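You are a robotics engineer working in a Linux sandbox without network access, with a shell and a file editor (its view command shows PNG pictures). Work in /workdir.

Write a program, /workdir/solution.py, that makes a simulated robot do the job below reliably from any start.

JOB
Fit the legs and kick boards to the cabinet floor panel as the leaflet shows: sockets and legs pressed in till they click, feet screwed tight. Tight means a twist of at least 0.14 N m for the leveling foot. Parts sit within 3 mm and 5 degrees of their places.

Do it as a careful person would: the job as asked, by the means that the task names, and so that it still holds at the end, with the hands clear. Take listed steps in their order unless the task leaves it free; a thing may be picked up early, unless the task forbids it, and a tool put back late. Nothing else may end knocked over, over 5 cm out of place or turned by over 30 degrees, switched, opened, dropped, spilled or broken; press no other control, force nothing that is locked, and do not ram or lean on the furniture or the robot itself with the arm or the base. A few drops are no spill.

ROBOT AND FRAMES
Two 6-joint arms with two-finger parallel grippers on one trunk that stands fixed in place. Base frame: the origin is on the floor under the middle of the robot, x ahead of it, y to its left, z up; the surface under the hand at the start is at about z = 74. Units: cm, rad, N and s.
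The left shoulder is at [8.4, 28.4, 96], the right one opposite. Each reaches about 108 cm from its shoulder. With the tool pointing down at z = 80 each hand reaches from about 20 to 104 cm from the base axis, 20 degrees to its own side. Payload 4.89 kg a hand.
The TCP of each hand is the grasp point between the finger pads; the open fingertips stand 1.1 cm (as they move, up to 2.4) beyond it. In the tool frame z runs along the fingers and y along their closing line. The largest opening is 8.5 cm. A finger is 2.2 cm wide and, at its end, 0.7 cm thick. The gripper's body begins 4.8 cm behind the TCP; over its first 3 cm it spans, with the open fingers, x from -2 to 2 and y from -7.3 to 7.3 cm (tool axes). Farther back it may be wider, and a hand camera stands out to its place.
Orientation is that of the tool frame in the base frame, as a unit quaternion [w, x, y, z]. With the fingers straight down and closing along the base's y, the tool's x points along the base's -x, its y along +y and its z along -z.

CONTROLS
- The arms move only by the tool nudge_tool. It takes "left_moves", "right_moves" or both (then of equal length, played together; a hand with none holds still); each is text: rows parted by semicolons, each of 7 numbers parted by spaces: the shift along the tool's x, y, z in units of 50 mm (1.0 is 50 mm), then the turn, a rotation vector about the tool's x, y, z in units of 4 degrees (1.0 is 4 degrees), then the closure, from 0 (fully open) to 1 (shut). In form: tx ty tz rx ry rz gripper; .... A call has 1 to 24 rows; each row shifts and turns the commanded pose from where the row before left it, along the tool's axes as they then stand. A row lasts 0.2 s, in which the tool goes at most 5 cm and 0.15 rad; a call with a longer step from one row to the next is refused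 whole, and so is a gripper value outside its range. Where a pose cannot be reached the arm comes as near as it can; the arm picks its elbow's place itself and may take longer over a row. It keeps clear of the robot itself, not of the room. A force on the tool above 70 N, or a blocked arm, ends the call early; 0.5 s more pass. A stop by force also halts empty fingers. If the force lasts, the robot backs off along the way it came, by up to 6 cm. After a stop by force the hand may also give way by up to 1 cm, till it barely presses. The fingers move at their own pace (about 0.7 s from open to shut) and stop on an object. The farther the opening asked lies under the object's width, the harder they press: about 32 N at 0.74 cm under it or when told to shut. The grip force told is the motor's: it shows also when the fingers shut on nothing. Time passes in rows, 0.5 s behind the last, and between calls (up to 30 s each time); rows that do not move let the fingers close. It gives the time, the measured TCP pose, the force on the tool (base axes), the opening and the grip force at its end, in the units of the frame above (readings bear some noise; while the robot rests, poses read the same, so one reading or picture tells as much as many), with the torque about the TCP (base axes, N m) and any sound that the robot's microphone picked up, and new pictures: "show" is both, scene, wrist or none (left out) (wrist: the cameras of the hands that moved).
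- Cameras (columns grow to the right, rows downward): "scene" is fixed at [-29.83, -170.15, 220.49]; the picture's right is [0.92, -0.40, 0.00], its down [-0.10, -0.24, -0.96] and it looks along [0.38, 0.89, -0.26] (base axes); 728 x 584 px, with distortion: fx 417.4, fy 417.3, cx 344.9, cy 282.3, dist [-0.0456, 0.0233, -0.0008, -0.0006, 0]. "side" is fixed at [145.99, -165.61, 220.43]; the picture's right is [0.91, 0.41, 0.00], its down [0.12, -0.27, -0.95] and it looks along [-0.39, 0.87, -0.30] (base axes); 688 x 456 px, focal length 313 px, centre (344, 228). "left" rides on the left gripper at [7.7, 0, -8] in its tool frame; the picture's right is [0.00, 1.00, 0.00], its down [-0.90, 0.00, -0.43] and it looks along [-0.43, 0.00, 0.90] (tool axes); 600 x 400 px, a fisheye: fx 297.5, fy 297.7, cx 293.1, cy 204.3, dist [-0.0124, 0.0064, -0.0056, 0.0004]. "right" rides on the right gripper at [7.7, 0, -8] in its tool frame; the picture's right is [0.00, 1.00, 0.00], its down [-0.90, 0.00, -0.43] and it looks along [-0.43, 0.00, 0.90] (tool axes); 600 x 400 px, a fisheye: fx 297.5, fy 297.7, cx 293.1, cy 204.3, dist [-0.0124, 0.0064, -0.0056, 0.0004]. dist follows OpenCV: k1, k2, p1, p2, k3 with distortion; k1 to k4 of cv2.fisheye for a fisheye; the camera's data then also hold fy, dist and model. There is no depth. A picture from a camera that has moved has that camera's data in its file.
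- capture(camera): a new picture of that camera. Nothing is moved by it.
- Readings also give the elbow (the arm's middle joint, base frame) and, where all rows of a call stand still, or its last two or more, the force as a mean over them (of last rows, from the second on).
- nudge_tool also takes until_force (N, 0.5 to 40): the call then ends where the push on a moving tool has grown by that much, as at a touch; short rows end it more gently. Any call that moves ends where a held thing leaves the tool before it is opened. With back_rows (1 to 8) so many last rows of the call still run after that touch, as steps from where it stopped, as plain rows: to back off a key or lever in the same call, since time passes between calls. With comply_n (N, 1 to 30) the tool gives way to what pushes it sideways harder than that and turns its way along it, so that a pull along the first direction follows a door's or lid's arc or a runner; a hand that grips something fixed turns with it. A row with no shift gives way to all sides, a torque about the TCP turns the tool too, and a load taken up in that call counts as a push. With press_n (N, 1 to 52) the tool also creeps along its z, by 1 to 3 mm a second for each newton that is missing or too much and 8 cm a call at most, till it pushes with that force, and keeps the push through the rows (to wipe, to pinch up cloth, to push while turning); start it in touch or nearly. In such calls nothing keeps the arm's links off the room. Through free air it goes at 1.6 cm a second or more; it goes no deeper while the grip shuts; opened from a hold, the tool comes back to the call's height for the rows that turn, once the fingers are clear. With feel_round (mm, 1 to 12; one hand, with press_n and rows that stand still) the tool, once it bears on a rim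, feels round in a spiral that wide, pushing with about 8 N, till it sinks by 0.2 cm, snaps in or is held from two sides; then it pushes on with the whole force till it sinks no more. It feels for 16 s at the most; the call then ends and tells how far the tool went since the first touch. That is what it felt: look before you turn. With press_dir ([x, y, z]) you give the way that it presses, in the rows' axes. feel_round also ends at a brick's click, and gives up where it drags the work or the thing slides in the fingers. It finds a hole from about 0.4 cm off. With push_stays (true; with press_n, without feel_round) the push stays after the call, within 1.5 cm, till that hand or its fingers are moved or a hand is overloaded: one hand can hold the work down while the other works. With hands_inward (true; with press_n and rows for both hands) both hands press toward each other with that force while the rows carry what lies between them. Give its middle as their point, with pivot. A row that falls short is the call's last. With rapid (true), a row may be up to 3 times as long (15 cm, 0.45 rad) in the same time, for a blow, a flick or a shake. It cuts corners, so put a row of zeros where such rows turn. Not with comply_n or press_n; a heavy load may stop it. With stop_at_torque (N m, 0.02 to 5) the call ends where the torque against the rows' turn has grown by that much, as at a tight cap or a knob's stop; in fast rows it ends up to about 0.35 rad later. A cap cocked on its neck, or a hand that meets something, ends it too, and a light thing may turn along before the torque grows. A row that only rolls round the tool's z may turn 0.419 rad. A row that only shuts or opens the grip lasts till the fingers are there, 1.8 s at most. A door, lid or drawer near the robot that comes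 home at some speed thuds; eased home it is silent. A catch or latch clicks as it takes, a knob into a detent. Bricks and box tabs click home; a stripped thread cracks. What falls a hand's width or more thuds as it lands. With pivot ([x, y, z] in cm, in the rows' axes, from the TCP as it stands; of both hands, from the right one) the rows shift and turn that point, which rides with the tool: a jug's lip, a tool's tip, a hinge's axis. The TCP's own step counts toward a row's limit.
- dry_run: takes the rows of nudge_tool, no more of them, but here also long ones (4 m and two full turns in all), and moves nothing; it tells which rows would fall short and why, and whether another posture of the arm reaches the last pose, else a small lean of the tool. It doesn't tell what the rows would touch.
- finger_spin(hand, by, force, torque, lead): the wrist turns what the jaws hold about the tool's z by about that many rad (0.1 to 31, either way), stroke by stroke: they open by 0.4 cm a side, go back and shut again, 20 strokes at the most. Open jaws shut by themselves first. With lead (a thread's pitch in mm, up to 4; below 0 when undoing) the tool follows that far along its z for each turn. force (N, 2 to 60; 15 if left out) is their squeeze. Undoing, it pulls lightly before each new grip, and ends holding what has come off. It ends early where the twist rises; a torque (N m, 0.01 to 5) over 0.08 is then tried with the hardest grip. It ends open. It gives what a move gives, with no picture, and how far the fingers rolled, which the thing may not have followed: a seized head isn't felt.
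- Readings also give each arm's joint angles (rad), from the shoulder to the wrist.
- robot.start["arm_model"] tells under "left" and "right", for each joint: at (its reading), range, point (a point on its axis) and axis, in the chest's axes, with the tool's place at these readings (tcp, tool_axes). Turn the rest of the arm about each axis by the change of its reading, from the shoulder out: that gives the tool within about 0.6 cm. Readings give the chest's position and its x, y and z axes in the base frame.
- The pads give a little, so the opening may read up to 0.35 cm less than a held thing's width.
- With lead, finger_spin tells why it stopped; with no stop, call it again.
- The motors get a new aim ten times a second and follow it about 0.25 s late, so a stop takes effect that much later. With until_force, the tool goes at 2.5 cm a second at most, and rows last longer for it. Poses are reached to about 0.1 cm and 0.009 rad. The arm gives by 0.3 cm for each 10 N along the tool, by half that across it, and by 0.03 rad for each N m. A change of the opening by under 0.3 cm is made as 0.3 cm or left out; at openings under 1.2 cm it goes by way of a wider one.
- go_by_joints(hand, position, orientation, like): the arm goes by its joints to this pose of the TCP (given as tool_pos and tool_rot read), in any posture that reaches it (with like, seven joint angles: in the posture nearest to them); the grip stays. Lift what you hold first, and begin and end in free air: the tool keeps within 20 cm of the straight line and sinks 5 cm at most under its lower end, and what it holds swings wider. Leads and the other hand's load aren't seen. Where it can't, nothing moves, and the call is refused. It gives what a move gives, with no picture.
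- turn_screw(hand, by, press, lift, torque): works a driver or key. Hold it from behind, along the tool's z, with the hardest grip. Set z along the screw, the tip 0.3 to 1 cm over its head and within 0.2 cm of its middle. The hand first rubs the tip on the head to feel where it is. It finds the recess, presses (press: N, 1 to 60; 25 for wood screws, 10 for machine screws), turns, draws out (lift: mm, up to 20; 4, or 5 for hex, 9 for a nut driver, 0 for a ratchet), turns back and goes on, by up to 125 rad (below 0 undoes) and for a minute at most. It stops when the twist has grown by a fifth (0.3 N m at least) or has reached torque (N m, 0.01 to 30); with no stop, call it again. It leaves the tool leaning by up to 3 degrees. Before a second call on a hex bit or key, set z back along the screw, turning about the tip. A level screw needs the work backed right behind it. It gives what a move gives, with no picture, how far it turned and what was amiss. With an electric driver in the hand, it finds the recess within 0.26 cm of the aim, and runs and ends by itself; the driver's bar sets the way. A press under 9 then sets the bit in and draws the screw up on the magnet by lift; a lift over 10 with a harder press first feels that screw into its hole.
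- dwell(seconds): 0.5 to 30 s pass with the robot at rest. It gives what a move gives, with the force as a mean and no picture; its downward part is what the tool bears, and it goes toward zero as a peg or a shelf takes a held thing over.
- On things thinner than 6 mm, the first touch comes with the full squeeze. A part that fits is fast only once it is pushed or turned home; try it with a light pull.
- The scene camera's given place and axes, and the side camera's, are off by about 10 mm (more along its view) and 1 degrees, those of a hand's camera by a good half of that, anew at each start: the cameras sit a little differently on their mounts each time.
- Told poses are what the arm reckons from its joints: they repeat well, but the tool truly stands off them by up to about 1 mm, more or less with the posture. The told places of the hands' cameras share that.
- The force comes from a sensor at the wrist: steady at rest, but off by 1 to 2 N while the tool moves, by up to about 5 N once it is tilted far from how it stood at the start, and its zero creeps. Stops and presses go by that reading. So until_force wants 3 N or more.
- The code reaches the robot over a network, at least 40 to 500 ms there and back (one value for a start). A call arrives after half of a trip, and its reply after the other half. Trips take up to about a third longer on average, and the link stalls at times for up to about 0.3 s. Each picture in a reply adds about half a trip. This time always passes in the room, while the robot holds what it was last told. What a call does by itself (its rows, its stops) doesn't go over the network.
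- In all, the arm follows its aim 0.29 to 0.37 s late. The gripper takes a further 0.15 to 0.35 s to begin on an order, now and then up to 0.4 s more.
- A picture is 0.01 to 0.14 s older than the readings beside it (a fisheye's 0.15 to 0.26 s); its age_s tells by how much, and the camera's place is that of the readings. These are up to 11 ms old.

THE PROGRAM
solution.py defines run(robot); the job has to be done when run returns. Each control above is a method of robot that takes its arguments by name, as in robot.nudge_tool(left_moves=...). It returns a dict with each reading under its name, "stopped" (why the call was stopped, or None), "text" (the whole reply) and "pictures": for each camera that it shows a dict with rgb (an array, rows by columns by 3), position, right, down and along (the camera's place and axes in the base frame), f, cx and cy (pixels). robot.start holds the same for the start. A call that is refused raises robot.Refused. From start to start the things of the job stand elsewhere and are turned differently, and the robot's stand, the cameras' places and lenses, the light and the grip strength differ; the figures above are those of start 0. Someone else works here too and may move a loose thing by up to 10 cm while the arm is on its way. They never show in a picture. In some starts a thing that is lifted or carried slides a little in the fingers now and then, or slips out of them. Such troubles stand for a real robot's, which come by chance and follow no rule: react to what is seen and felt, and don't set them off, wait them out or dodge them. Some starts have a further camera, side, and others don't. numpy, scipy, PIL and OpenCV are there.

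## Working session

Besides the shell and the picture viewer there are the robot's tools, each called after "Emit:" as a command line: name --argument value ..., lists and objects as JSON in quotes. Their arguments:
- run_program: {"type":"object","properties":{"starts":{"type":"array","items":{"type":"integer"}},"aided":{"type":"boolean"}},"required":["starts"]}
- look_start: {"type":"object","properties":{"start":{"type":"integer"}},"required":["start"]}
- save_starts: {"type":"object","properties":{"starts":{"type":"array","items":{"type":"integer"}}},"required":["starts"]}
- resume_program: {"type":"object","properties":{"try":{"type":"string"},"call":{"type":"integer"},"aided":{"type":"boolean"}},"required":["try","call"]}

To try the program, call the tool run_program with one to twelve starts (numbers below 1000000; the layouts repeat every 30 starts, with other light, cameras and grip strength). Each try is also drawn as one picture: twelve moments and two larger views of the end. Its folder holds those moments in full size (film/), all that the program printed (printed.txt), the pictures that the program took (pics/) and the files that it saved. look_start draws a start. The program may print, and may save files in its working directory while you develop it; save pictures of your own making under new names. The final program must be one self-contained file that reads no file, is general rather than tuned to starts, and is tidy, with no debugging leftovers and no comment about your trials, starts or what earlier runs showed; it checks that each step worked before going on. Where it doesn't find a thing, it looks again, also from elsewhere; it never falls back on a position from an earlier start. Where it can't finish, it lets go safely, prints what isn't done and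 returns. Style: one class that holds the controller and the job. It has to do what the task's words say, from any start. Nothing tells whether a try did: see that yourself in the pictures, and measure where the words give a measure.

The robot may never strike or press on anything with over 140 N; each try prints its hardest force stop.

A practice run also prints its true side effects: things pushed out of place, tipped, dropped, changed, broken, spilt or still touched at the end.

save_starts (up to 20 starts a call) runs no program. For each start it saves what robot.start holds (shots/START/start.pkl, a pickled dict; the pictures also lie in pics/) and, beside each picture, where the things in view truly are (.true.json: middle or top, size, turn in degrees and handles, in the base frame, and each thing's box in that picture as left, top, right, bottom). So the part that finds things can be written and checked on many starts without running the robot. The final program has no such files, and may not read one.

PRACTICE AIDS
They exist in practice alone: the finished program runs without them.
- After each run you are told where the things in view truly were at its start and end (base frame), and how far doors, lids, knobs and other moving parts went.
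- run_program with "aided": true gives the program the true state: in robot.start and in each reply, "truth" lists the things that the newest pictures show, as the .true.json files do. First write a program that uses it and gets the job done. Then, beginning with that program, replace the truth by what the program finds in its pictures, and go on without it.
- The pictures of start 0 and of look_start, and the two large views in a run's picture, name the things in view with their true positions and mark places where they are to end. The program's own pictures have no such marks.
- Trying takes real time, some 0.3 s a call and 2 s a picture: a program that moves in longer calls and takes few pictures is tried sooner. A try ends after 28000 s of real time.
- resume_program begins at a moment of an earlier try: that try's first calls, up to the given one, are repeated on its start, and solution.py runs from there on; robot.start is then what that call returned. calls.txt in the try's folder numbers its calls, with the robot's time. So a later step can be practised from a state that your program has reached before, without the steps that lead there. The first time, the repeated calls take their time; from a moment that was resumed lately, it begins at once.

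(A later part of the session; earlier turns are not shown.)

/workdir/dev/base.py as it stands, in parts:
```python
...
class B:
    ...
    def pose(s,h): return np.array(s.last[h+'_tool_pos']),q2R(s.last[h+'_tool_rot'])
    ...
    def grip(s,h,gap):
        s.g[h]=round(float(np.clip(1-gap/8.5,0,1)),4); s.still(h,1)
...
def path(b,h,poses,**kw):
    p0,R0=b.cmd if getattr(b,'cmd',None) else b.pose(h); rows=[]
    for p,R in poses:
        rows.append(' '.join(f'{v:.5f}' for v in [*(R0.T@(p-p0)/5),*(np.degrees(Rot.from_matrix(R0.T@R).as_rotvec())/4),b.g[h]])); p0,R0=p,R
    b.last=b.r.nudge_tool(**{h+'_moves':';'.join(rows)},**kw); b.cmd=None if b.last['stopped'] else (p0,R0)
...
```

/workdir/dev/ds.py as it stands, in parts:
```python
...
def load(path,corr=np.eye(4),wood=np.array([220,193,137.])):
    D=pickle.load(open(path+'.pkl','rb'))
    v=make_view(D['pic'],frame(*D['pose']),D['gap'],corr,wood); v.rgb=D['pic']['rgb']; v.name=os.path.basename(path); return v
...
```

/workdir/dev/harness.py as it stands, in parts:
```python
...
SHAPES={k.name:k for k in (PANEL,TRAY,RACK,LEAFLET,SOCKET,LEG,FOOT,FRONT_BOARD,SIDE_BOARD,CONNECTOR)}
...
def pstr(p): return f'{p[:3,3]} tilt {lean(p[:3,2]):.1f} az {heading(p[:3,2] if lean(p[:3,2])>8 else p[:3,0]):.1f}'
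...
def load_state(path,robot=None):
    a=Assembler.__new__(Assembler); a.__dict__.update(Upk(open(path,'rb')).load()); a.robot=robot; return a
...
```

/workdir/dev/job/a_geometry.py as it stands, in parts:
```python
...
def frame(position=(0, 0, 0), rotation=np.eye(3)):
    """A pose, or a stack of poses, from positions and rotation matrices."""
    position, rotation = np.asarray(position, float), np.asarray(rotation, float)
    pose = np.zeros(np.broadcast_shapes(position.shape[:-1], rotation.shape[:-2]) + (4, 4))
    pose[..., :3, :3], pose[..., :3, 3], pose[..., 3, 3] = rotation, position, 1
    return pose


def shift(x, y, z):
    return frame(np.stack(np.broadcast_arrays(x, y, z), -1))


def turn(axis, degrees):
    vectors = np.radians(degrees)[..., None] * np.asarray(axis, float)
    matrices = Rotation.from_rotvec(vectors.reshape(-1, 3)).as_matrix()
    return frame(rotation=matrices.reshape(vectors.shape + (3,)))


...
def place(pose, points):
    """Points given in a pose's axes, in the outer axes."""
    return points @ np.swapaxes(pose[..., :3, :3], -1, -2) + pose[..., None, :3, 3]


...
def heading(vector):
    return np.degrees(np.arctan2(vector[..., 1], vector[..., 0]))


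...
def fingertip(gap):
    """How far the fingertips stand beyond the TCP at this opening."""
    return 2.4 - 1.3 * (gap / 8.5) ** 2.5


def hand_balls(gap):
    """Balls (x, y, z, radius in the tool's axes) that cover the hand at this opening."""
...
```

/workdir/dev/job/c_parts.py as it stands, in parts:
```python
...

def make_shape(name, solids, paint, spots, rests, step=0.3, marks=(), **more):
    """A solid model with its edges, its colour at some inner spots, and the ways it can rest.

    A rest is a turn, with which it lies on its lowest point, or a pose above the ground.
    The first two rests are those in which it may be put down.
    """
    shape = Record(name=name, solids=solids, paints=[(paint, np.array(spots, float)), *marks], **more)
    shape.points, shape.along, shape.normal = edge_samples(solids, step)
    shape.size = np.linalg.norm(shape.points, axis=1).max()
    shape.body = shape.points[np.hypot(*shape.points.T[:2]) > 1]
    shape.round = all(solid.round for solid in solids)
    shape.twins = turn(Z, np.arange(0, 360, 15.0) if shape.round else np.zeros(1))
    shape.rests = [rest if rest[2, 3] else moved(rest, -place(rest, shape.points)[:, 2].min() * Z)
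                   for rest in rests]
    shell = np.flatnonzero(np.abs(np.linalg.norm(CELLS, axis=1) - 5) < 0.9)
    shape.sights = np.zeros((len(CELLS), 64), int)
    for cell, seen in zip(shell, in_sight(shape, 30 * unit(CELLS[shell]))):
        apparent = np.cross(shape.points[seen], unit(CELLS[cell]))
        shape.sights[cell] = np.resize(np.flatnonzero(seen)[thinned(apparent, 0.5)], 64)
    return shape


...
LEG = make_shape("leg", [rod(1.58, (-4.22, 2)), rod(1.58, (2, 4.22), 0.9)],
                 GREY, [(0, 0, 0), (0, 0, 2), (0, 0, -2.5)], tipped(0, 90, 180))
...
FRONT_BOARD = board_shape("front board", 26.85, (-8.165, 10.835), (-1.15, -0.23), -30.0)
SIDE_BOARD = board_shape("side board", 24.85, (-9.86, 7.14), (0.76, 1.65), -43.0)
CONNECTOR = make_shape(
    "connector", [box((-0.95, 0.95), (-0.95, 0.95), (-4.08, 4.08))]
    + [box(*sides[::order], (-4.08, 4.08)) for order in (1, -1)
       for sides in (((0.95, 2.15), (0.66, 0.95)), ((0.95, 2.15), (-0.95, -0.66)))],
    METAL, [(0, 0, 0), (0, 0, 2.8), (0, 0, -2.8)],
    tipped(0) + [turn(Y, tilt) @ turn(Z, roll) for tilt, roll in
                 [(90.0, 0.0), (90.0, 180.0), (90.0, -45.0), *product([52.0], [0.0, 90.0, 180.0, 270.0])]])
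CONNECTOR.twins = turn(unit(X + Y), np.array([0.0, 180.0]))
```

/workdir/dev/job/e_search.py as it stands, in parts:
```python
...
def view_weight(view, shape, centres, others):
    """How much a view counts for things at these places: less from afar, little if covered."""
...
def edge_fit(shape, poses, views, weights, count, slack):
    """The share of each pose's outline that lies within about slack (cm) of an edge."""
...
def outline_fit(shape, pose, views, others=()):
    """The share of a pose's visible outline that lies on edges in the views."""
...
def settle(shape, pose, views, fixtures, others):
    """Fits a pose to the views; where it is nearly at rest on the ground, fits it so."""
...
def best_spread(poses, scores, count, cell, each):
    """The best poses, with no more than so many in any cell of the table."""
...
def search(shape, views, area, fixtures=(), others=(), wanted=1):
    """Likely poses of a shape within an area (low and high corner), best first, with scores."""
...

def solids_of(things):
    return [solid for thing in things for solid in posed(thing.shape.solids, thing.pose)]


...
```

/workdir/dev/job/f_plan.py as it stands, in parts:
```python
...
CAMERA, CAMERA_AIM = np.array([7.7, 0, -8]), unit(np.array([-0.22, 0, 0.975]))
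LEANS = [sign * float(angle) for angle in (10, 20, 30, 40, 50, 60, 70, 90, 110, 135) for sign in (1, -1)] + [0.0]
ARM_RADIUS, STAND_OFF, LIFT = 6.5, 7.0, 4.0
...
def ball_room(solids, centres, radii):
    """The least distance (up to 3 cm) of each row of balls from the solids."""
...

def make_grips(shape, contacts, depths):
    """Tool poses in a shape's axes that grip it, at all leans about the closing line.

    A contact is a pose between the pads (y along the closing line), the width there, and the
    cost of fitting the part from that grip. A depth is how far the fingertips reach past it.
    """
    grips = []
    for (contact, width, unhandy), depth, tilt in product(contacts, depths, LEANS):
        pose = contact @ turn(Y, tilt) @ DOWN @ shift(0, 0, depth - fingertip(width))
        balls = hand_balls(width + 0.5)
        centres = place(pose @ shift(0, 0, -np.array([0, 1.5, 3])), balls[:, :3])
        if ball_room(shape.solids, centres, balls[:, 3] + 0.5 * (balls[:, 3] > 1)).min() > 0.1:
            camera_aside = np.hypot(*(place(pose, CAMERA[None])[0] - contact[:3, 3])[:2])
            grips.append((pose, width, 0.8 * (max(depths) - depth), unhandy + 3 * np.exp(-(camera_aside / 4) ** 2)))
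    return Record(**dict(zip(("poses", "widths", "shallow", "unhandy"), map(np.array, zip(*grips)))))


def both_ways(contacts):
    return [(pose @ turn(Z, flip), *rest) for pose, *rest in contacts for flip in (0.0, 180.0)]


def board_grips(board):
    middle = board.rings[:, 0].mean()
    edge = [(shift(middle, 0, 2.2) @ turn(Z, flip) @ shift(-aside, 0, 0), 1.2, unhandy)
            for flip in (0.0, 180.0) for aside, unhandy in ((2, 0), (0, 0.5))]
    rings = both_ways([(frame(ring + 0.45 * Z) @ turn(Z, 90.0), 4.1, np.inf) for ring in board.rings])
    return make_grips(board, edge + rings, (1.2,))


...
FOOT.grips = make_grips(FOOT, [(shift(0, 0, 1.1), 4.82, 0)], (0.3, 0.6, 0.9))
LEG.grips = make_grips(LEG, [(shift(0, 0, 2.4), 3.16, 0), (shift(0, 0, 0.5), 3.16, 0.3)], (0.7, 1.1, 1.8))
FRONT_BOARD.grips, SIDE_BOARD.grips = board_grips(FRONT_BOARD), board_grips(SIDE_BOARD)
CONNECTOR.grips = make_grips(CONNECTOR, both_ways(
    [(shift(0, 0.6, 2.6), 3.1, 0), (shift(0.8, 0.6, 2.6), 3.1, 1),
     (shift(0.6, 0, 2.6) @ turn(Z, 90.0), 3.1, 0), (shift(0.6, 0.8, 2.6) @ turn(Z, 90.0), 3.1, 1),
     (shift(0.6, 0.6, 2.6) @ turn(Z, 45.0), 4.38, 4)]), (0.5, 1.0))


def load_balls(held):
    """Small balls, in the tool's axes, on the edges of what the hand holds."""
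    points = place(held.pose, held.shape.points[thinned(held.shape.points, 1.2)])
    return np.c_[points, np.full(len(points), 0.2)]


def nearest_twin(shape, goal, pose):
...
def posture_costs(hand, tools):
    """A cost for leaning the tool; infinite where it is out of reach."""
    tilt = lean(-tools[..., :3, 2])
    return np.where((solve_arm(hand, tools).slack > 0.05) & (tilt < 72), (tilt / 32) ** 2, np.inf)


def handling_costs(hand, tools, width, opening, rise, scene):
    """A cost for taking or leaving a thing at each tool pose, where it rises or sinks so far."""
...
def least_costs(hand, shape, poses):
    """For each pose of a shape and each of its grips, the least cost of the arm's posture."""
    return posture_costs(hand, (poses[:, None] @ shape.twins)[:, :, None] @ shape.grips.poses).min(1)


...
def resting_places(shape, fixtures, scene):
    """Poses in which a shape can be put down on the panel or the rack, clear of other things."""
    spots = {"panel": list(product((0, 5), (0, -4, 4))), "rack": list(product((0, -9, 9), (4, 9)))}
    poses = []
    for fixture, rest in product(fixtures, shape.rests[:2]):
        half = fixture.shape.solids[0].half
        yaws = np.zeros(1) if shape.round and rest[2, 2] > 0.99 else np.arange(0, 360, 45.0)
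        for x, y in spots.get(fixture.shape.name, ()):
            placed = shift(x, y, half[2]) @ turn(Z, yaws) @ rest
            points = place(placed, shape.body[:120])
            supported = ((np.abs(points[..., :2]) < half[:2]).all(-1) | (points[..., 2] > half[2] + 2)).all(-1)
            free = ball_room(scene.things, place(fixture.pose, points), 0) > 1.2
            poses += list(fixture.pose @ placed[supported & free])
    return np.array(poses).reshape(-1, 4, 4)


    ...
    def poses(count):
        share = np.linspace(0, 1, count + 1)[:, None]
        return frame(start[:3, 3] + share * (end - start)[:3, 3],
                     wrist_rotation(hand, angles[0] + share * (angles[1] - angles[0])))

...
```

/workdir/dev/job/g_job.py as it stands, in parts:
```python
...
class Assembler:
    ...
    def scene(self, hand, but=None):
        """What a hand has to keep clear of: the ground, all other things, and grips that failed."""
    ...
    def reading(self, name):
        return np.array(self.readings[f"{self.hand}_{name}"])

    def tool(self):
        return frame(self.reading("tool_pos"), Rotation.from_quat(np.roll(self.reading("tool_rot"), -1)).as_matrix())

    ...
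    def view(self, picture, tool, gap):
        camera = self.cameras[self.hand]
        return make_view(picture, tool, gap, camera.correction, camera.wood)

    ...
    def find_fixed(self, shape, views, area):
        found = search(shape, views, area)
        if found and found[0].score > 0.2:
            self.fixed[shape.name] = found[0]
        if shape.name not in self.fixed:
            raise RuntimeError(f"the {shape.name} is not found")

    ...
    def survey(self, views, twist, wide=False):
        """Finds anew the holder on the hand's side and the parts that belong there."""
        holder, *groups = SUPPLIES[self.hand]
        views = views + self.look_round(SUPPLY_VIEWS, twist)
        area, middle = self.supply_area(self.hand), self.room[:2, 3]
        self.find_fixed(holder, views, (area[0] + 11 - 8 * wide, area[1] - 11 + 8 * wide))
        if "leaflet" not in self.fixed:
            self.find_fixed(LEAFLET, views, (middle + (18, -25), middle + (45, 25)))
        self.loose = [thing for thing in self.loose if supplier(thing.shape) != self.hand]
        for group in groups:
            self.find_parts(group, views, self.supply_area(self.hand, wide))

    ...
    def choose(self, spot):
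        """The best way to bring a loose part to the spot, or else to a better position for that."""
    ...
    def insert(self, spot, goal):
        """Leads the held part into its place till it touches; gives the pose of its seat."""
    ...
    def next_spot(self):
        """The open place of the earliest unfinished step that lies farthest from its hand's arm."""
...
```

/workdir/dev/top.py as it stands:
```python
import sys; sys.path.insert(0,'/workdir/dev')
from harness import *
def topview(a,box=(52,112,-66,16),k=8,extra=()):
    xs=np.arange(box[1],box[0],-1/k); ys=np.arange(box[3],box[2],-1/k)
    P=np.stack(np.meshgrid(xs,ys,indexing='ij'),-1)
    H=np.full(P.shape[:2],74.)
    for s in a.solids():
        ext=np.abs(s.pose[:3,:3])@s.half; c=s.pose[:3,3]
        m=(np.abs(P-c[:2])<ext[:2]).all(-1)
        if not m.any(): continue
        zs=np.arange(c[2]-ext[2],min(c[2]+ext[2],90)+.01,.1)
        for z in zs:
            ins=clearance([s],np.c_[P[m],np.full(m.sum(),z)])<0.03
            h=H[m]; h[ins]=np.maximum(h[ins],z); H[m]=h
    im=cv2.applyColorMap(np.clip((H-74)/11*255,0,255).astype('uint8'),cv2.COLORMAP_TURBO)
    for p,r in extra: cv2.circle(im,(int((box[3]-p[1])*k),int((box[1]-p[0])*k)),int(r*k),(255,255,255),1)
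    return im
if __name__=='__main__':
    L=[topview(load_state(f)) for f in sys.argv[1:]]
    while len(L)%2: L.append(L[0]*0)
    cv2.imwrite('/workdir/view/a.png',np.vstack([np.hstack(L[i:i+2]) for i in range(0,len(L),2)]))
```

```bash
cd /workdir && cat dev/job/d_vision.py | sed -n 1,215p; cat dev/t12.py
```

```text
# ------------------------------------------------------------------------------- pictures

BINS = 8
LEVEL, CANNY = 40, 22


def project(view, points):
    """Pixels of points in a fisheye view."""
    q = ((points - view.camera[:3, 3]) @ view.camera[:3, :3]).astype(np.float32)
    radius = np.sqrt(q[..., 0] ** 2 + q[..., 1] ** 2) + 1e-6
    angle = np.minimum(np.arctan2(radius, q[..., 2]), 1.5)
    square, k = angle * angle, view.lens
    scale = angle * (1 + square * (k[0] + square * (k[1] + square * (k[2] + square * k[3])))) / radius
    return q[..., :2] * scale[..., None] * view.focal + view.centre


def pixel_index(view, pixels):
    """Flat indices of pixels; those outside land on the picture's border."""
    rows, columns = view.usable.shape
    return (np.clip(pixels[..., 1] + 0.5, 0, rows - 1).astype(np.int32) * columns
            + np.clip(pixels[..., 0] + 0.5, 0, columns - 1).astype(np.int32))


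def make_view(picture, tool, gap, correction, wood):
    """A hand camera's picture with its usable area and the distances to edges, by direction."""
    axes = np.column_stack([picture[name] for name in ("right", "down", "along")])
    told = frame(picture["position"], Rotation.from_matrix(axes).as_matrix())
    view = Record(shot=(picture, tool, gap), told=told, camera=told @ correction,
                  lens=np.float32(picture["dist"]), focal=np.float32([picture["f"], picture["fy"]]),
                  centre=np.float32([picture["cx"], picture["cy"]]),
                  image=cv2.GaussianBlur(np.float32(picture["rgb"]), (0, 0), 0.7))
    rows, columns = view.image.shape[:2]
    usable = np.zeros((rows, columns), np.uint8)
    cv2.circle(usable, (int(picture["cx"]), int(picture["cy"])), int(1.06 * picture["f"]), 1, -1)
    balls = hand_balls(gap)
    centres = place(tool, balls[:, :3])
    ranges = np.linalg.norm(centres - view.camera[:3, 3], axis=1)
    for pixel, radius, distance in zip(project(view, centres), balls[:, 3], ranges):
        if radius < 1.5 < distance / 3:
            cv2.circle(usable, tuple(map(int, pixel)), int((radius + 0.2) * picture["f"] / distance), 0, -1)
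    usable[:3], usable[-3:], usable[:, :3], usable[:, -3:] = 0, 0, 0, 0
    view.usable = usable > 0
    tone = np.log((view.image + 4) / np.float32(wood + 4)).reshape(-1, 3)
    view.tone = np.c_[tone[:, 1], tone[:, 0] - tone[:, 1], tone[:, 2] - tone[:, 1]]
    view.level = cv2.GaussianBlur(view.image.max(2), (0, 0), 3) + LEVEL
    smooth = cv2.GaussianBlur(view.image, (0, 0), 0.8)
    dx, dy = (cv2.Sobel(smooth, -1, *order) / view.level[..., None] * 125 for order in ((1, 0), (0, 1)))
    strongest = (dx * dx + dy * dy).argmax(2)[..., None]
    dx, dy = (np.take_along_axis(d, strongest, 2)[..., 0] for d in (dx, dy))
    edges = cv2.Canny(dx.astype(np.int16), dy.astype(np.int16), CANNY, 2 * CANNY, L2gradient=True) > 0
    direction = np.arctan2(dx, -dy) / np.pi * BINS
    view.edges = np.stack([
        cv2.distanceTransform(np.uint8(~(edges & (np.abs((direction - i + BINS / 2) % BINS - BINS / 2) < 0.9))),
                              cv2.DIST_L2, 3) for i in range(BINS)]).reshape(BINS, -1)
    return view


def edge_distance(view, points, along):
    """Pixels from each model point to the nearest edge that runs the same way; and if it shows."""
    pixels = project(view, points)
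    step = project(view, points + 0.1 * along) - pixels
    direction = np.rint(np.arctan2(step[..., 1], step[..., 0]) * (BINS / np.pi)).astype(np.int32) % BINS
    index = pixel_index(view, pixels)
    return view.edges[direction, index], view.usable.flat[index]


def outline(view, shape, pose, others=()):
    """Edge samples of a posed shape that a view shows, their directions, and the share in view."""
    eye = view.camera[:3, 3]
    seen = in_sight(shape, place(inverse(pose), eye[None]))[0]
    points, along = place(pose, shape.points[seen]), shape.along[seen] @ pose[:3, :3].T
    pixels = project(view, points)
    apart_enough = thinned(pixels, max(3, 110 / np.linalg.norm(pose[:3, 3] - eye)))
    points, along, pixels = points[apart_enough], along[apart_enough], pixels[apart_enough]
    keep = view.usable.flat[pixel_index(view, pixels)] & (np.abs((unit(points - eye) * along).sum(-1)) < 0.97)
    keep[keep] = ~hidden(others, points[keep], eye, shrink=0.1)
    return points[keep], along[keep], keep.mean() if keep.any() else 0


def match_edges(view, points, along, reach):
    """For each model point, the edge found across it within reach: pixel, normal and weight."""
    pixels = project(view, points)
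    tangent = unit(project(view, points + 0.1 * along) - pixels)
    normal = tangent[:, ::-1] * np.float32([-1, 1])
    offsets = np.arange(-2 * reach - 2, 2 * reach + 2.1, 0.5, dtype=np.float32)
    lines = pixels[:, None] + offsets[:, None] * normal[:, None]
    profile = sum(cv2.remap(view.image, np.float32(lines + side * tangent[:, None]), None, cv2.INTER_LINEAR)
                  for side in (-1.2, 0, 1.2)) / 3
    slope = np.linalg.norm(profile[:, 4:] - profile[:, :-4], axis=2)
    slope /= view.level.flat[pixel_index(view, pixels)][:, None]
    before, here, after = slope[:, :-2], slope[:, 1:-1], slope[:, 2:]
    offsets = offsets[3:-3]
    merit = (here >= before) * (here > after) * np.minimum(here, 0.5) * np.exp(-0.5 * (offsets / reach) ** 2)
    best = np.arange(len(points)), merit.argmax(1)
    between_samples = 0.25 * (before - after)[best] / ((before + after - 2 * here)[best] - 1e-6)
    found = pixels + (offsets[best[1]] + np.clip(between_samples, -0.25, 0.25))[:, None] * normal
    weight = np.clip((here[best] - 0.05) / 0.15, 0, 1) * (merit[best] > 0)
    return found, normal, weight * view.usable.flat[pixel_index(view, found)]


def refine(shape, pose, views, spread, others=(), reaches=(4, 3, 2, 1.5, 1.2, 1.2), axes=np.eye(3)):
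    """Least-squares fit of a pose to the edges in views.

    spread gives how far the pose may be off along and about the three axes (cm, degrees).
    """
    start, basis = pose, np.kron(np.eye(2), axes)
    prior = basis @ np.diag(np.r_[spread[:3], np.radians(spread[3:])] ** -2.0) @ basis.T
    for reach in reaches:
        system, target = prior.copy(), prior @ difference(pose, start)
        for view in views:
            points, along, _ = outline(view, shape, pose, others)
            if len(points) < 6:
                continue
            found, normal, weight = match_edges(view, points, along, reach)
            pixels = project(view, points)
            miss = ((found - pixels) * normal).sum(1)
            slopes = np.stack([((project(view, points + 0.02 * axis) - pixels) * normal).sum(1) / 0.02
                               for axis in np.eye(3)], 1)
            jacobian = np.c_[slopes, np.cross(points - pose[:3, 3], slopes)]
            weight = weight / (1 + (miss / (0.6 * reach)) ** 2) ** 2 * min(1, 60 / len(points))
            system += jacobian.T * weight @ jacobian
            target += jacobian.T @ (weight * miss)
        pose = varied(pose, np.linalg.solve(system, target))
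    return pose


def hunt(shape, pose, views, spread, others=(), axes=np.eye(3)):
    """Like refine, but first tries many poses within the spread, in case the thing has shifted."""
    outlines = [(view, *outline(view, shape, pose, others)[:2]) for view in views]
    outlines = [(view, place(inverse(pose), points[:120]), along[:120] @ pose[:3, :3])
                for view, points, along in outlines if len(points) > 5]

    def rate(poses, slack):
        scores = np.zeros(len(poses))
        for view, points, along in outlines:
            miss, usable = edge_distance(view, place(poses, points), along @ poses[:, :3, :3].swapaxes(1, 2))
            scores += (usable / (1 + (miss / slack) ** 2)).sum(1)
        return scores

    random, poses = np.random.default_rng(0), pose[None]
    for scale, slack in ((1, 4), (0.35, 2.5), (0.12, 1.5)):
        changes = random.normal(size=(len(poses), 600 // len(poses), 6)) * scale
        changes = changes * np.r_[spread[:3], np.radians(spread[3:])] @ np.kron(np.eye(2), axes).T
        tried = varied(poses[:, None], changes).reshape(-1, 4, 4)
        poses = tried[np.argsort(-rate(tried, slack))[:10]]
    near = refine(shape, pose, views, spread, others, axes=axes)
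    far = refine(shape, poses[0], views, spread, others, (2, 1.5, 1.2, 1.2), axes)
    scores = rate(np.array([near, far]), 1.5)
    return far if scores[1] > 1.08 * scores[0] else near


def find_hole(view, point):
    """The pixel of the dark round hole near a point of the panel's top, or None."""
    cell, half = 0.04, 3.0
    across = np.arange(-half, half, cell)
    grid = point + np.stack([*np.meshgrid(across, across), np.zeros((len(across),) * 2)], -1)
    patch = cv2.remap(view.image[..., 0], np.float32(project(view, grid)), None, cv2.INTER_LINEAR)
    _, _, stats, centres = cv2.connectedComponentsWithStats(np.uint8(patch < 0.55 * np.median(patch)))
    holes = [centre for (_, _, width, height, area), centre in zip(stats[1:], centres[1:])
             if 0.8 < area * cell ** 2 < 2.5 and abs(width - height) < 8 and area > 0.7 * width * height]
    if len(holes) != 1 or np.linalg.norm(view.camera[:3, 3] - point) > 48:
        return None
    pixel = project(view, point + [*(holes[0] * cell - half), 0])
    return pixel if view.usable.flat[pixel_index(view, pixel)] else None


def calibrate(views, panel):
    """A camera's offset on its mount and the panel's pose, from the holes; None if they are too few."""
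    sightings = [(view, number, find_hole(view, point))
                 for view in views for number, point in enumerate(place(panel, HOLES))]
    sightings = [sighting for sighting in sightings if sighting[2] is not None]
    if len(sightings) < 8:
        return None

    def poses(change):
        return varied(np.eye(4), change[:6]), varied(panel, np.r_[change[6:9], 0, 0, change[9]])

    def misses(change):
        correction, pose = poses(change)
        holes = place(pose, HOLES)
        pixels = [project(Record(**{**vars(view), "camera": view.told @ correction}), holes[number]) - pixel
                  for view, number, pixel in sightings]
        return np.r_[np.concatenate(pixels), (pose[2, 3] - PANEL.rests[0][2, 3] - TABLE) / 0.1]

    def slopes(change):
        return np.stack([misses(change + step) - misses(change - step) for step in np.eye(10) / 2000], 1) * 1000

    fit = least_squares(misses, np.zeros(10), slopes, loss="soft_l1", f_scale=0.5)
    return poses(fit.x) if np.percentile(np.abs(fit.fun), 85) < 0.5 else None


def wood_colour(views, panel):
    points = place(panel, PANEL.paints[0][1])
    indices = [pixel_index(view, project(view, points)) for view in views]
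    return np.median(np.concatenate([view.image.reshape(-1, 3)[index[view.usable.flat[index]]]
                                     for view, index in zip(views, indices)]), 0)
exec(open('/workdir/dev/ds.py').read())
NAMES={'panel':'panel','front board':'front','side board':'side','connector':'connector','leg':'cabinet leg','socket':'socket','foot':'foot'}
CNT={'front board':1,'side board':1,'leg':4,'connector':1,'socket':4,'foot':4}
def centre(f): return place(f.pose,np.array([{'front board':[0,2.62,0],'side board':[0,2.62,0],'connector':[.6,.6,0]}.get(f.shape.name,[0,0,0.])]))[0]
def report(s,kept,found):
    TT=truth(s); out=[]
    for f in kept:
        if f.shape.name not in NAMES: out.append(f'{f.shape.name}:{f.score:.2f}'); continue
        t=min([t for t in TT if NAMES[f.shape.name] in t['name']],key=lambda t:np.linalg.norm(centre(f)-t['centre'])); d=np.linalg.norm(centre(f)-t['centre']); a=lean(f.pose[:3,2])
        a=min(abs(a-t['tilt']),abs(180-a-t['tilt'])) if f.shape in (LEG,CONNECTOR) and t['tilt']>20 or f.shape is CONNECTOR else abs(a-t['tilt'])
        out.append(f"{f.shape.name[:2]}:{f.score:.2f}"+(f"[{d:.2f},{a:.0f}{'!!' if d>.5 or a>8 else ''}]" if d>.22 or a>3 else ''))
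    fal={}
    for f in found:
        if f.shape.name in NAMES and min(np.linalg.norm(centre(f)-t['centre']) for t in TT if NAMES[f.shape.name] in t['name'])>1.5: fal[f.shape.name[:2]]=max(fal.get(f.shape.name[:2],0),round(float(f.score),2))
    print(s,len(kept),' '.join(out),'FALSE',fal,flush=True)
def run(s):
    V=survey(s); R,Lv=V[:8],V[8:]; tm=[time.time()]; tick=lambda:tm.append(time.time())
    pan=search(PANEL,R[:4],((60,-35),(100,20)))[0]; c=pan.pose[:2,3]; tick()
    tray=search(TRAY,Lv,(c+(-20,20),c+(20,48)))[0]; rack=search(RACK,R,(c+(-20,-48),c+(20,-20)))[0]; leaf=search(LEAFLET,V,(c+(18,-25),c+(45,25)))[0]; tick()
    fix=[pan,tray,rack]; kept=fix+[leaf]; A=(c+(-30,-62),c+(32,-8)); B=(c+(-30,8),c+(25,50)); allf=[]
    for shapes,W,ar,n in (((SIDE_BOARD,FRONT_BOARD),R,A,1),((LEG,CONNECTOR),R,A,4),((SOCKET,FOOT),Lv,B,4)):
        found=[]
        for sh in shapes: found+=search(sh,W,ar,fix,solids_of([k for k in kept[3:]+distinct(found,CNT,.52) if k.shape is LEAFLET or (ar[0]<k.pose[:2,3]).all() and (ar[1]>k.pose[:2,3]).all()])+[posed(k.shape.solids[:1],k.pose)[0] for k in fix],1 if sh is CONNECTOR else n); tick()
        kept+=distinct(found,{'front board':1,'side board':1,'leg':4,'connector':1,'socket':4,'foot':4},.2); allf+=found
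    ev=[]
    for k in kept:
        if k.shape is LEG:
            k.pose=bore_up(k.pose,R,solids_of([o for o in kept if o is not k]))
    report(s,kept,allf); pickle.dump([(k.shape.name,k.pose) for k in kept],open(f'dev/cal/found{s}.pkl','wb'))
    if len(sys.argv)==2: print(np.diff(tm)); save([draw(V[i],[(k.shape,k.pose) for k in kept],1.3,others=solids_of(kept)) for i in (4,5,6,11)],2)
    return kept
if __name__=='__main__':
    for s in map(int,sys.argv[1:]): run(s)
```

```bash
cd /workdir && cat >> dev/top.py <<'E'
def records(d):
    f=open(d+'/calls.pkl','rb')
    while True:
        try: yield pickle.load(f)
        except EOFError: return
def views_of(d,a,lo,hi,hand=None):
    last=None; out=[]
    for n,(name,kw,r) in enumerate(records(d)):
        if n>hi: break
        if name!='capture': last=r
        elif n>=lo and hand in(None,kw['camera']):
            a.hand=kw['camera']; a.readings=last; v=a.view(r['pictures'][a.hand],a.tool(),float(a.reading('finger_gap'))); v.n=n; out.append(v)
    return out
E
python3 - <<'E'
s=open('/workdir/dev/top.py').read()
i=s.index("if __name__"); j=s.index("def records")
open('/workdir/dev/top.py','w').write(s[:i]+s[j:]+s[i:j])
E
cat > dev/t21.py <<'E'
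import sys; sys.path.insert(0,'/workdir/dev')
from top import *
for d in sys.argv[1:]:
    f=sorted(glob.glob(d+'/st_*'))[0]; a=load_state(f); l=a.fixed['leaflet']
    V=views_of(d,a,0,int(f.split('st_')[1][:4]),'right')[1:9]
    m=a.room[:2,3]; out=[]
    for w in (1,4):
        t=time.time(); r=search(LEAFLET,V,(m+(18,-25),m+(45,25)),wanted=w); out.append(f'{r[0].pose[:2,3]} {r[0].score:.2f} ({time.time()-t:.1f})')
    sc=[outline_fit(LEAFLET,l.pose@shift(0,y,0),V) for y in np.arange(-20,21,2.)]
    print(d[-7:],l.pose[:2,3],round(l.score,2),out,(100*np.array(sc)).astype(int))
E
python3 dev/t21.py runs/016_start{33,35,37,42,45,48,56,58}
```

```text
start33 [109.52  -2.84] 0.5 ['[109.52  -2.84] 0.50 (3.1)', '[109.55  -2.84] 0.49 (3.4)'] [46 49 53 64 52 53 54 53 52 54 57 46 43 42 37 35 31 28 32 26 21]
start35 [107.51  11.8 ] 0.83 ['[107.51  11.8 ] 0.83 (3.5)', '[107.51  11.8 ] 0.84 (4.5)'] [35 37 41 41 44 46 46 49 48 51 83 47 45 41 47 37 37 39 37 37 35]
start37 [107.69 -19.01] 0.8 ['[107.69 -19.01] 0.80 (2.8)', '[107.69 -19.01] 0.80 (4.3)'] [29 30 36 35 41 40 42 47 46 52 80 52 52 52 55 51 50 50 44 42 38]
start42 [107.44 -17.1 ] 0.76 ['[107.44 -17.1 ] 0.76 (3.0)', '[107.44 -17.1 ] 0.76 (3.7)'] [24 26 32 31 38 39 42 48 48 51 76 53 52 50 52 47 43 44 39 36 34]
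start45 [115.56  -2.04] 0.78 ['[115.56  -2.04] 0.78 (3.4)', '[115.56  -2.04] 0.78 (4.2)'] [31 33 35 36 38 40 42 45 43 47 78 46 43 38 47 37 35 44 39 35 34]
start48 [110.23 -19.51] 0.7 ['[110.23 -19.51] 0.70 (3.3)', '[110.23 -19.5 ] 0.70 (3.8)'] [20 22 29 27 33 33 36 38 40 44 69 44 44 46 48 44 45 46 41 38 33]
start56 [107.18  -5.14] 0.8 ['[107.18  -5.14] 0.80 (2.8)', '[107.18  -5.14] 0.80 (4.0)'] [33 35 42 42 45 48 50 54 54 55 80 52 50 46 52 42 40 42 36 30 29]
start58 [108.7   -3.05] 0.8 ['[108.7   -3.05] 0.80 (3.0)', '[108.7   -3.05] 0.80 (4.1)'] [29 30 36 36 41 43 46 48 48 53 80 53 51 53 57 52 49 50 44 41 37]
```

```bash
cd /workdir && python3 - <<'E'
import re
p='dev/job/f_plan.py'; s=open(p).read()
old=s[s.index('def make_grips'):s.index('def both_ways')]
new='''def make_grips(shape, contacts, depths, makeshift=((), ())):
    """Tool poses in a shape's axes that grip it, at all leans about the closing line.

    A contact is a pose between the pads (y along the closing line), the width there, and the
    cost of fitting the part from that grip. A depth is how far the fingertips reach past it.
    The makeshift contacts and depths serve only to get a part out of a tight place.
    """
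    holds = [(*contact, depth, 0.8 * (max(depths) - depth)) for contact, depth in product(contacts, depths)]
    holds += [(*contact, np.inf, depth, 10 - 6 * depth) for contact, depth in product(*makeshift)]
    grips = []
    for (contact, width, unhandy, depth, shallow), tilt in product(holds, LEANS):
        pose = contact @ turn(Y, tilt) @ DOWN @ shift(0, 0, depth - fingertip(width))
        balls = hand_balls(width + 0.5)
        centres = place(pose @ shift(0, 0, -np.array([0, 1.5, 3])), balls[:, :3])
        if ball_room(shape.solids, centres, balls[:, 3] + 0.5 * (balls[:, 3] > 1)).min() > 0.1:
            camera_aside = np.hypot(*(place(pose, CAMERA[None])[0] - contact[:3, 3])[:2])
            grips.append((pose, width, shallow, unhandy + 3 * np.exp(-(camera_aside / 4) ** 2)))
    return Record(**dict(zip(("poses", "widths", "shallow", "unhandy"), map(np.array, zip(*grips)))))


'''
s=s.replace(old,new)
open(p,'w').write(s)
E
cat > dev/t22.py <<'E'
import sys; sys.path.insert(0,'/workdir/dev')
from top import *
# which straight-on grips are feasible for the stuck part
for f,sh in (('runs/016_start42/st_0321_leg.pkl',LEG),('runs/016_start56/st_0310_leg.pkl',LEG),('runs/016_start58/st_0282_leg.pkl',LEG),('runs/016_start33/st_0330_connector.pkl',CONNECTOR)):
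    a=load_state(f); t=[t for t in a.loose if t.shape is sh][0]; sc=a.scene('right',t); print(f,pstr(t.pose))
    ax=t.pose[:3,2]; c=place(t.pose,np.array([[.6,.6,0]]) if sh is CONNECTOR else np.zeros((1,3)))[0]; w=3.16
    for margin in (1.0,.5):
      for depth in (1.1,.7,.3,-.1,-.4):
        R=[]
        for z in (-3.4,-2.4,-1,0,1,2.4,3.4):
            base=frame(c+z*ax)@turn(Z,heading(ax))
            rolls=np.arange(-45,46,7.5) if sh is LEG else np.array([-10,-5,0,5,10.]); leans=np.arange(-50,51,10.)
            T=(base@turn(X,rolls)[:,None,None]@turn(Y,leans)[None,:,None]@turn(Z,np.array([0,180.]))@DOWN@shift(0,0,depth-fingertip(w)))
            C=handling_costs('right',T.reshape(-1,4,4),w,w+margin,LIFT,sc).reshape(T.shape[:3]); i=np.unravel_index(C.argmin(),C.shape)
            R.append(f'{z}:{C.min():.1f}(r{rolls[i[0]]:.0f},l{leans[i[1]]:.0f})' if np.isfinite(C.min()) else '-')
        print('  ',margin,depth,*R)
E
time python3 dev/t22.py
```

```text
runs/016_start42/st_0321_leg.pkl [ 69.42 -25.23  75.61] tilt 90.0 az -180.0
   1.0 1.1 - - - - - - -
   1.0 0.7 - - - - - - -
   1.0 0.3 - - - - - - -
   1.0 -0.1 -3.4:0.1(r-8,l0) -2.4:0.1(r-8,l0) -1:0.1(r-8,l0) 0:0.1(r-8,l0) 1:0.1(r-8,l0) 2.4:0.1(r-8,l0) 3.4:0.1(r-8,l0)
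   1.0 -0.4 -3.4:0.0(r0,l0) -2.4:0.0(r0,l0) -1:0.0(r0,l0) 0:0.0(r0,l0) 1:0.0(r0,l0) 2.4:0.0(r0,l0) 3.4:0.0(r0,l0)
   0.5 1.1 - - - - - - -
   0.5 0.7 - - - - - - -
   0.5 0.3 - - - - - - -
   0.5 -0.1 -3.4:0.1(r-8,l0) -2.4:0.1(r-8,l0) -1:0.1(r-8,l0) 0:0.1(r-8,l0) 1:0.1(r-8,l0) 2.4:0.1(r-8,l0) 3.4:0.1(r-8,l0)
   0.5 -0.4 -3.4:0.0(r0,l0) -2.4:0.0(r0,l0) -1:0.0(r0,l0) 0:0.0(r0,l0) 1:0.0(r0,l0) 2.4:0.0(r0,l0) 3.4:0.0(r0,l0)
runs/016_start56/st_0310_leg.pkl [ 78.57 -46.28  76.82] tilt 90.0 az 170.1
   1.0 1.1 - - - - - - -
   1.0 0.7 -3.4:1.4(r-22,l0) - - - - - -
   1.0 0.3 -3.4:0.8(r-22,l-10) - - - - 2.4:3.2(r-30,l0) 3.4:3.1(r-30,l0)
   1.0 -0.1 -3.4:0.6(r-15,l-20) - - - - 2.4:1.4(r-30,l0) 3.4:1.6(r-30,l-10)
   1.0 -0.4 -3.4:0.4(r-15,l-10) - - - - 2.4:1.2(r-30,l10) 3.4:1.2(r-30,l-10)
   0.5 1.1 - - - - - - -
   0.5 0.7 -3.4:1.0(r-15,l-20) - - - - - -
   0.5 0.3 -3.4:0.5(r-15,l-10) - - - - 2.4:2.3(r-30,l10) 3.4:1.7(r-30,l-10)
   0.5 -0.1 -3.4:0.4(r-15,l-10) - - - - 2.4:1.2(r-30,l0) 3.4:1.1(r-30,l-10)
   0.5 -0.4 -3.4:0.4(r-15,l-10) - - - 1:4.9(r-30,l30) 2.4:1.0(r-30,l10) 3.4:0.9(r-30,l0)
runs/016_start58/st_0282_leg.pkl [ 73.46 -13.52  75.63] tilt 90.0 az -2.9
   1.0 1.1 - - - - - - -
   1.0 0.7 - - - - - - -
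   1.0 0.3 - - -1:0.5(r22,l0) 0:0.5(r22,l0) 1:0.5(r22,l0) 2.4:0.5(r22,l0) 3.4:0.5(r22,l0)
   1.0 -0.1 -3.4:0.1(r8,l0) -2.4:0.1(r8,l0) -1:0.1(r8,l0) 0:0.1(r8,l0) 1:0.1(r8,l0) 2.4:0.1(r8,l0) 3.4:0.1(r8,l0)
   1.0 -0.4 -3.4:0.0(r0,l0) -2.4:0.0(r0,l0) -1:0.0(r0,l0) 0:0.0(r0,l0) 1:0.0(r0,l0) 2.4:0.0(r0,l0) 3.4:0.0(r0,l0)
   0.5 1.1 - - - - - - -
   0.5 0.7 - - - - - - -
   0.5 0.3 -3.4:0.5(r22,l0) -2.4:0.5(r22,l0) -1:0.5(r22,l0) 0:0.5(r22,l0) 1:0.5(r22,l0) 2.4:0.5(r22,l0) 3.4:0.5(r22,l0)
   0.5 -0.1 -3.4:0.1(r8,l0) -2.4:0.1(r8,l0) -1:0.1(r8,l0) 0:0.1(r8,l0) 1:0.1(r8,l0) 2.4:0.1(r8,l0) 3.4:0.1(r8,l0)
   0.5 -0.4 -3.4:0.0(r0,l0) -2.4:0.0(r0,l0) -1:0.0(r0,l0) 0:0.0(r0,l0) 1:0.0(r0,l0) 2.4:0.0(r0,l0) 3.4:0.0(r0,l0)
runs/016_start33/st_0330_connector.pkl [102.6  -29.35  76.11] tilt 89.9 az 2.1
   1.0 1.1 -3.4:3.3(r5,l-10) -2.4:0.7(r5,l-10) - 0:0.4(r0,l-20) 1:0.5(r0,l-20) 2.4:0.9(r0,l-30) 3.4:0.9(r0,l-30)
   1.0 0.7 -3.4:0.2(r10,l-10) -2.4:0.4(r10,l-10) -1:0.5(r10,l-20) 0:0.4(r0,l-20) 1:0.5(r5,l-20) 2.4:0.9(r0,l-30) 3.4:0.9(r0,l-30)
   1.0 0.3 -3.4:0.2(r10,l-10) -2.4:0.4(r10,l-10) -1:0.5(r10,l-20) 0:0.4(r0,l-20) 1:0.4(r5,l-20) 2.4:0.9(r0,l-30) 3.4:0.9(r0,l-30)
   1.0 -0.1 -3.4:0.2(r10,l-10) -2.4:0.4(r10,l-10) -1:0.5(r10,l-20) 0:0.4(r0,l-20) 1:0.4(r5,l-20) 2.4:0.9(r0,l-30) 3.4:0.9(r0,l-30)
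   1.0 -0.4 -3.4:0.2(r10,l-10) -2.4:0.4(r10,l-10) -1:0.5(r5,l-20) 0:0.4(r0,l-20) 1:0.4(r5,l-20) 2.4:0.9(r0,l-30) 3.4:0.9(r0,l-30)
   0.5 1.1 -3.4:3.0(r5,l-10) -2.4:0.6(r5,l-10) - 0:0.4(r0,l-20) 1:0.5(r0,l-20) 2.4:0.9(r0,l-30) 3.4:0.9(r0,l-30)
   0.5 0.7 -3.4:0.2(r10,l-10) -2.4:0.4(r10,l-10) -1:0.5(r10,l-20) 0:0.4(r0,l-20) 1:0.5(r5,l-20) 2.4:0.9(r0,l-30) 3.4:0.9(r0,l-30)
   0.5 0.3 -3.4:0.2(r10,l-10) -2.4:0.4(r10,l-10) -1:0.5(r10,l-20) 0:0.4(r0,l-20) 1:0.4(r5,l-20) 2.4:0.9(r0,l-30) 3.4:0.9(r0,l-30)
   0.5 -0.1 -3.4:0.2(r5,l-10) -2.4:0.4(r10,l-10) -1:0.5(r10,l-20) 0:0.4(r0,l-20) 1:0.4(r5,l-20) 2.4:0.9(r0,l-30) 3.4:0.9(r0,l-30)
   0.5 -0.4 -3.4:0.1(r5,l-10) -2.4:0.4(r10,l-10) -1:0.5(r5,l-20) 0:0.4(r0,l-20) 1:0.4(r5,l-20) 2.4:0.9(r0,l-30) 3.4:0.9(r0,l-30)
real	0m26.526s
user	0m25.521s
sys	0m0.414s
```

```bash
cd /workdir && python3 - <<'E'
p='dev/job/f_plan.py'; s=open(p).read()
old=s[s.index('def make_grips'):s.index('def both_ways')]
new='''def make_grips(shape, contacts, depths, makeshift=((), ())):
    """Tool poses in a shape's axes that grip it, at all leans about the closing line.

    A contact is a pose between the pads (y along the closing line), the width there, and the
    cost of fitting the part from that grip. A depth is how far the fingertips reach past it.
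    The makeshift contacts and depths serve only to get a lying part out of a tight place.
    """
    holds = [(*contact, depth, 0.8 * (max(depths) - depth), tilt)
             for contact, depth, tilt in product(contacts, depths, LEANS)]
    holds += [(*contact, np.inf, depth, 10 - 6 * depth, tilt)
              for contact, depth, tilt in product(*makeshift, (70.0, 90.0, 110.0, -70.0, -90.0, -110.0))]
    grips = []
    for contact, width, unhandy, depth, shallow, tilt in holds:
        pose = contact @ turn(Y, tilt) @ DOWN @ shift(0, 0, depth - fingertip(width))
        balls = hand_balls(width + 0.5)
        centres = place(pose @ shift(0, 0, -np.array([0, 1.5, 3])), balls[:, :3])
        if ball_room(shape.solids, centres, balls[:, 3] + 0.5 * (balls[:, 3] > 1)).min() > 0.1:
            camera_aside = np.hypot(*(place(pose, CAMERA[None])[0] - contact[:3, 3])[:2])
            grips.append((pose, width, shallow, unhandy + 3 * np.exp(-(camera_aside / 4) ** 2)))
    return Record(**dict(zip(("poses", "widths", "shallow", "unhandy"), map(np.array, zip(*grips)))))


'''
s=s.replace(old,new)
old=s[s.index('LEG.grips ='):s.index('def load_balls')]
new='''LEG.grips = make_grips(
    LEG, [(shift(0, 0, 2.4), 3.16, 0), (shift(0, 0, 0.5), 3.16, 0.3)], (0.7, 1.1, 1.8),
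    ([(shift(0, 0, z) @ turn(Z, roll), 3.16) for z in (0, -3.3, 3.3) for roll in (0.0, 7.5)], (0.7, 0.3, -0.1, -0.4)))
FRONT_BOARD.grips, SIDE_BOARD.grips = board_grips(FRONT_BOARD), board_grips(SIDE_BOARD)
CONNECTOR.grips = make_grips(
    CONNECTOR, both_ways(
        [(shift(0, 0.6, 2.6), 3.1, 0), (shift(0.8, 0.6, 2.6), 3.1, 1),
         (shift(0.6, 0, 2.6) @ turn(Z, 90.0), 3.1, 0), (shift(0.6, 0.8, 2.6) @ turn(Z, 90.0), 3.1, 1),
         (shift(0.6, 0.6, 2.6) @ turn(Z, 45.0), 4.38, 4)]), (0.5, 1.0),
    (both_ways([(shift(0.6, 0.6, z) @ turn(Z, roll), width) for z in (0, 3.3)
                for roll, width in ((0.0, 3.1), (90.0, 3.1), (45.0, 4.38))]), (0.7, 0.2, -0.4)))


'''
s=s.replace(old,new)
s=s.replace('''    return posture_costs(hand, (poses[:, None] @ shape.twins)[:, :, None] @ shape.grips.poses).min(1)
''','''    tools = shape.twins[:, None] @ shape.grips.poses
    return np.array([posture_costs(hand, pose @ tools).min(0) for pose in poses])
''')
s=s.replace("product(fixtures, shape.rests[:2])","product(fixtures, shape.rests[:shape.steady])")
open(p,'w').write(s)
p='dev/job/c_parts.py'; s=open(p).read()
s=s.replace("def make_shape(name, solids, paint, spots, rests, step=0.3, marks=(), **more):","def make_shape(name, solids, paint, spots, rests, step=0.3, marks=(), steady=2, **more):")
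s=s.replace("    The first two rests are those in which it may be put down.","    It may be put down in the first few rests, the steady ones.")
s=s.replace("shape = Record(name=name, solids=solids, paints=[(paint, np.array(spots, float)), *marks], **more)","shape = Record(name=name, solids=solids, paints=[(paint, np.array(spots, float)), *marks], steady=steady, **more)")
s=s.replace("*product([52.0], [0.0, 90.0, 180.0, 270.0])]])","*product([52.0], [0.0, 90.0, 180.0, 270.0])]],\n    steady=4)")
open(p,'w').write(s)
E
cat > dev/t23.py <<'E'
import sys; sys.path.insert(0,'/workdir/dev')
from top import *
print({k:len(v.grips.poses) for k,v in SHAPES.items() if hasattr(v,'grips')})
for f in sys.argv[1:]:
    a=load_state(f); a.robot=Record(n=0); a.__class__=Dev
    print(f); a.choose(a.next_spot())
E
time python3 dev/t23.py runs/016_start42/st_0321_leg.pkl runs/016_start56/st_0310_leg.pkl runs/016_start58/st_0282_leg.pkl runs/016_start33/st_0330_connector.pkl
```

```text
{'socket': 43, 'leg': 270, 'foot': 63, 'front board': 82, 'side board': 82, 'connector': 636}
runs/016_start42/st_0321_leg.pkl
[   0  908.8    14] plan right leg [ 69.42 -25.23  75.61] tilt 90.0 az -180.0 cost 18.9 final False open 5.2 lean 8->7 cam [-10.3    1.36  11.  ] tcp [-2.37  0.31  3.3 ] goal [ 77.18 -30.8   76.77] (9.7s)
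runs/016_start56/st_0310_leg.pkl
[   0  931.1    22] plan right leg [ 78.57 -46.28  76.82] tilt 90.0 az 170.1 cost 15.8 final False open 4.2 lean 25->20 cam [-11.25   3.01   0.66] tcp [-1.44  0.39 -3.84] goal [ 65.46 -31.26  76.76] (7.3s)
runs/016_start58/st_0282_leg.pkl
[   0  832.2    30] plan right leg [ 73.46 -13.52  75.63] tilt 90.0 az -2.9 cost 16.8 final False open 4.2 lean 23->7 cam [-9.23 -3.82 -4.4 ] tcp [-1.84 -0.76  3.3 ] goal [ 68.15 -20.72  76.75] (8.6s)
runs/016_start33/st_0330_connector.pkl
[   0  942.0    33] plan right connector [102.6  -29.35  76.11] tilt 89.9 az 2.1 cost 14.6 final False open 5.1 lean 20->20 cam [ -5.78   0.6  -10.52] tcp [-0.9   0.6  -0.55] goal [ 73.23 -30.89  77.34] (3.0s)
real	0m34.036s
user	0m33.043s
sys	0m0.339s
```

```bash
cd /workdir && python3 - <<'E'
p='dev/job/e_search.py'; s=open(p).read()
s=s.replace('''def solids_of(things):''','''def slid_sideways(thing, views):
    """The best pose along a flat thing's y axis, for one whose printed lines look like its edges."""
    poses = thing.pose @ shift(0, np.arange(-24, 24, 0.25), 0)
    weights = [view_weight(view, thing.shape, poses[:, :3, 3], ()) for view in views]
    poses = best_spread(poses, edge_fit(thing.shape, poses, views, weights, 64, 0.2), 6, 3, 1)
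    return max((settle(thing.shape, pose, views, (), ()) for pose in [thing.pose, *poses]),
               key=lambda pose: outline_fit(thing.shape, pose, views))


def solids_of(things):''')
open(p,'w').write(s)
p='dev/job/g_job.py'; s=open(p).read()
s=s.replace('''            self.find_fixed(LEAFLET, views, (middle + (18, -25), middle + (45, 25)))
''','''            self.find_fixed(LEAFLET, views, (middle + (18, -25), middle + (45, 25)))
            self.fixed["leaflet"].pose = slid_sideways(self.fixed["leaflet"], views)
''')
open(p,'w').write(s)
E
cat > dev/t21.py <<'E'
import sys; sys.path.insert(0,'/workdir/dev')
from top import *
for d in sys.argv[1:]:
    f=sorted(glob.glob(d+'/st_*'))[0]; a=load_state(f); l=a.fixed['leaflet']
    V=views_of(d,a,0,int(f.split('st_')[1][:4]),'right')[1:9]
    out=[]
    for y in (0,9,-13):
        t=time.time(); p=slid_sideways(Record(shape=LEAFLET,pose=l.pose@shift(0,y,0)),V); out.append(f'{p[:2,3]} {outline_fit(LEAFLET,p,V):.2f} ({time.time()-t:.1f})')
    print(d[-7:],l.pose[:2,3],round(l.score,2),out)
E
python3 dev/t21.py runs/016_start{33,35,37,42,48,58}
```

```text
start33 [109.52  -2.84] 0.5 ['[111.53 -17.37] 0.77 (0.6)', '[111.53 -17.37] 0.77 (0.6)', '[111.53 -17.37] 0.77 (0.6)']
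start35 [107.51  11.8 ] 0.83 ['[107.51  11.8 ] 0.83 (0.5)', '[107.51  11.8 ] 0.83 (0.5)', '[107.51  11.8 ] 0.83 (0.6)']
start37 [107.69 -19.01] 0.8 ['[107.69 -19.01] 0.80 (0.6)', '[107.69 -19.01] 0.80 (0.6)', '[107.69 -19.01] 0.80 (0.6)']
start42 [107.44 -17.1 ] 0.76 ['[107.44 -17.1 ] 0.76 (0.6)', '[107.44 -17.1 ] 0.76 (0.6)', '[107.44 -17.1 ] 0.76 (0.5)']
start48 [110.23 -19.51] 0.7 ['[110.23 -19.47] 0.69 (0.5)', '[110.23 -19.47] 0.69 (0.5)', '[110.23 -19.47] 0.69 (0.6)']
start58 [108.7   -3.05] 0.8 ['[108.67  -3.03] 0.75 (0.6)', '[108.67  -3.03] 0.75 (0.6)', '[108.67  -3.03] 0.75 (0.6)']
```

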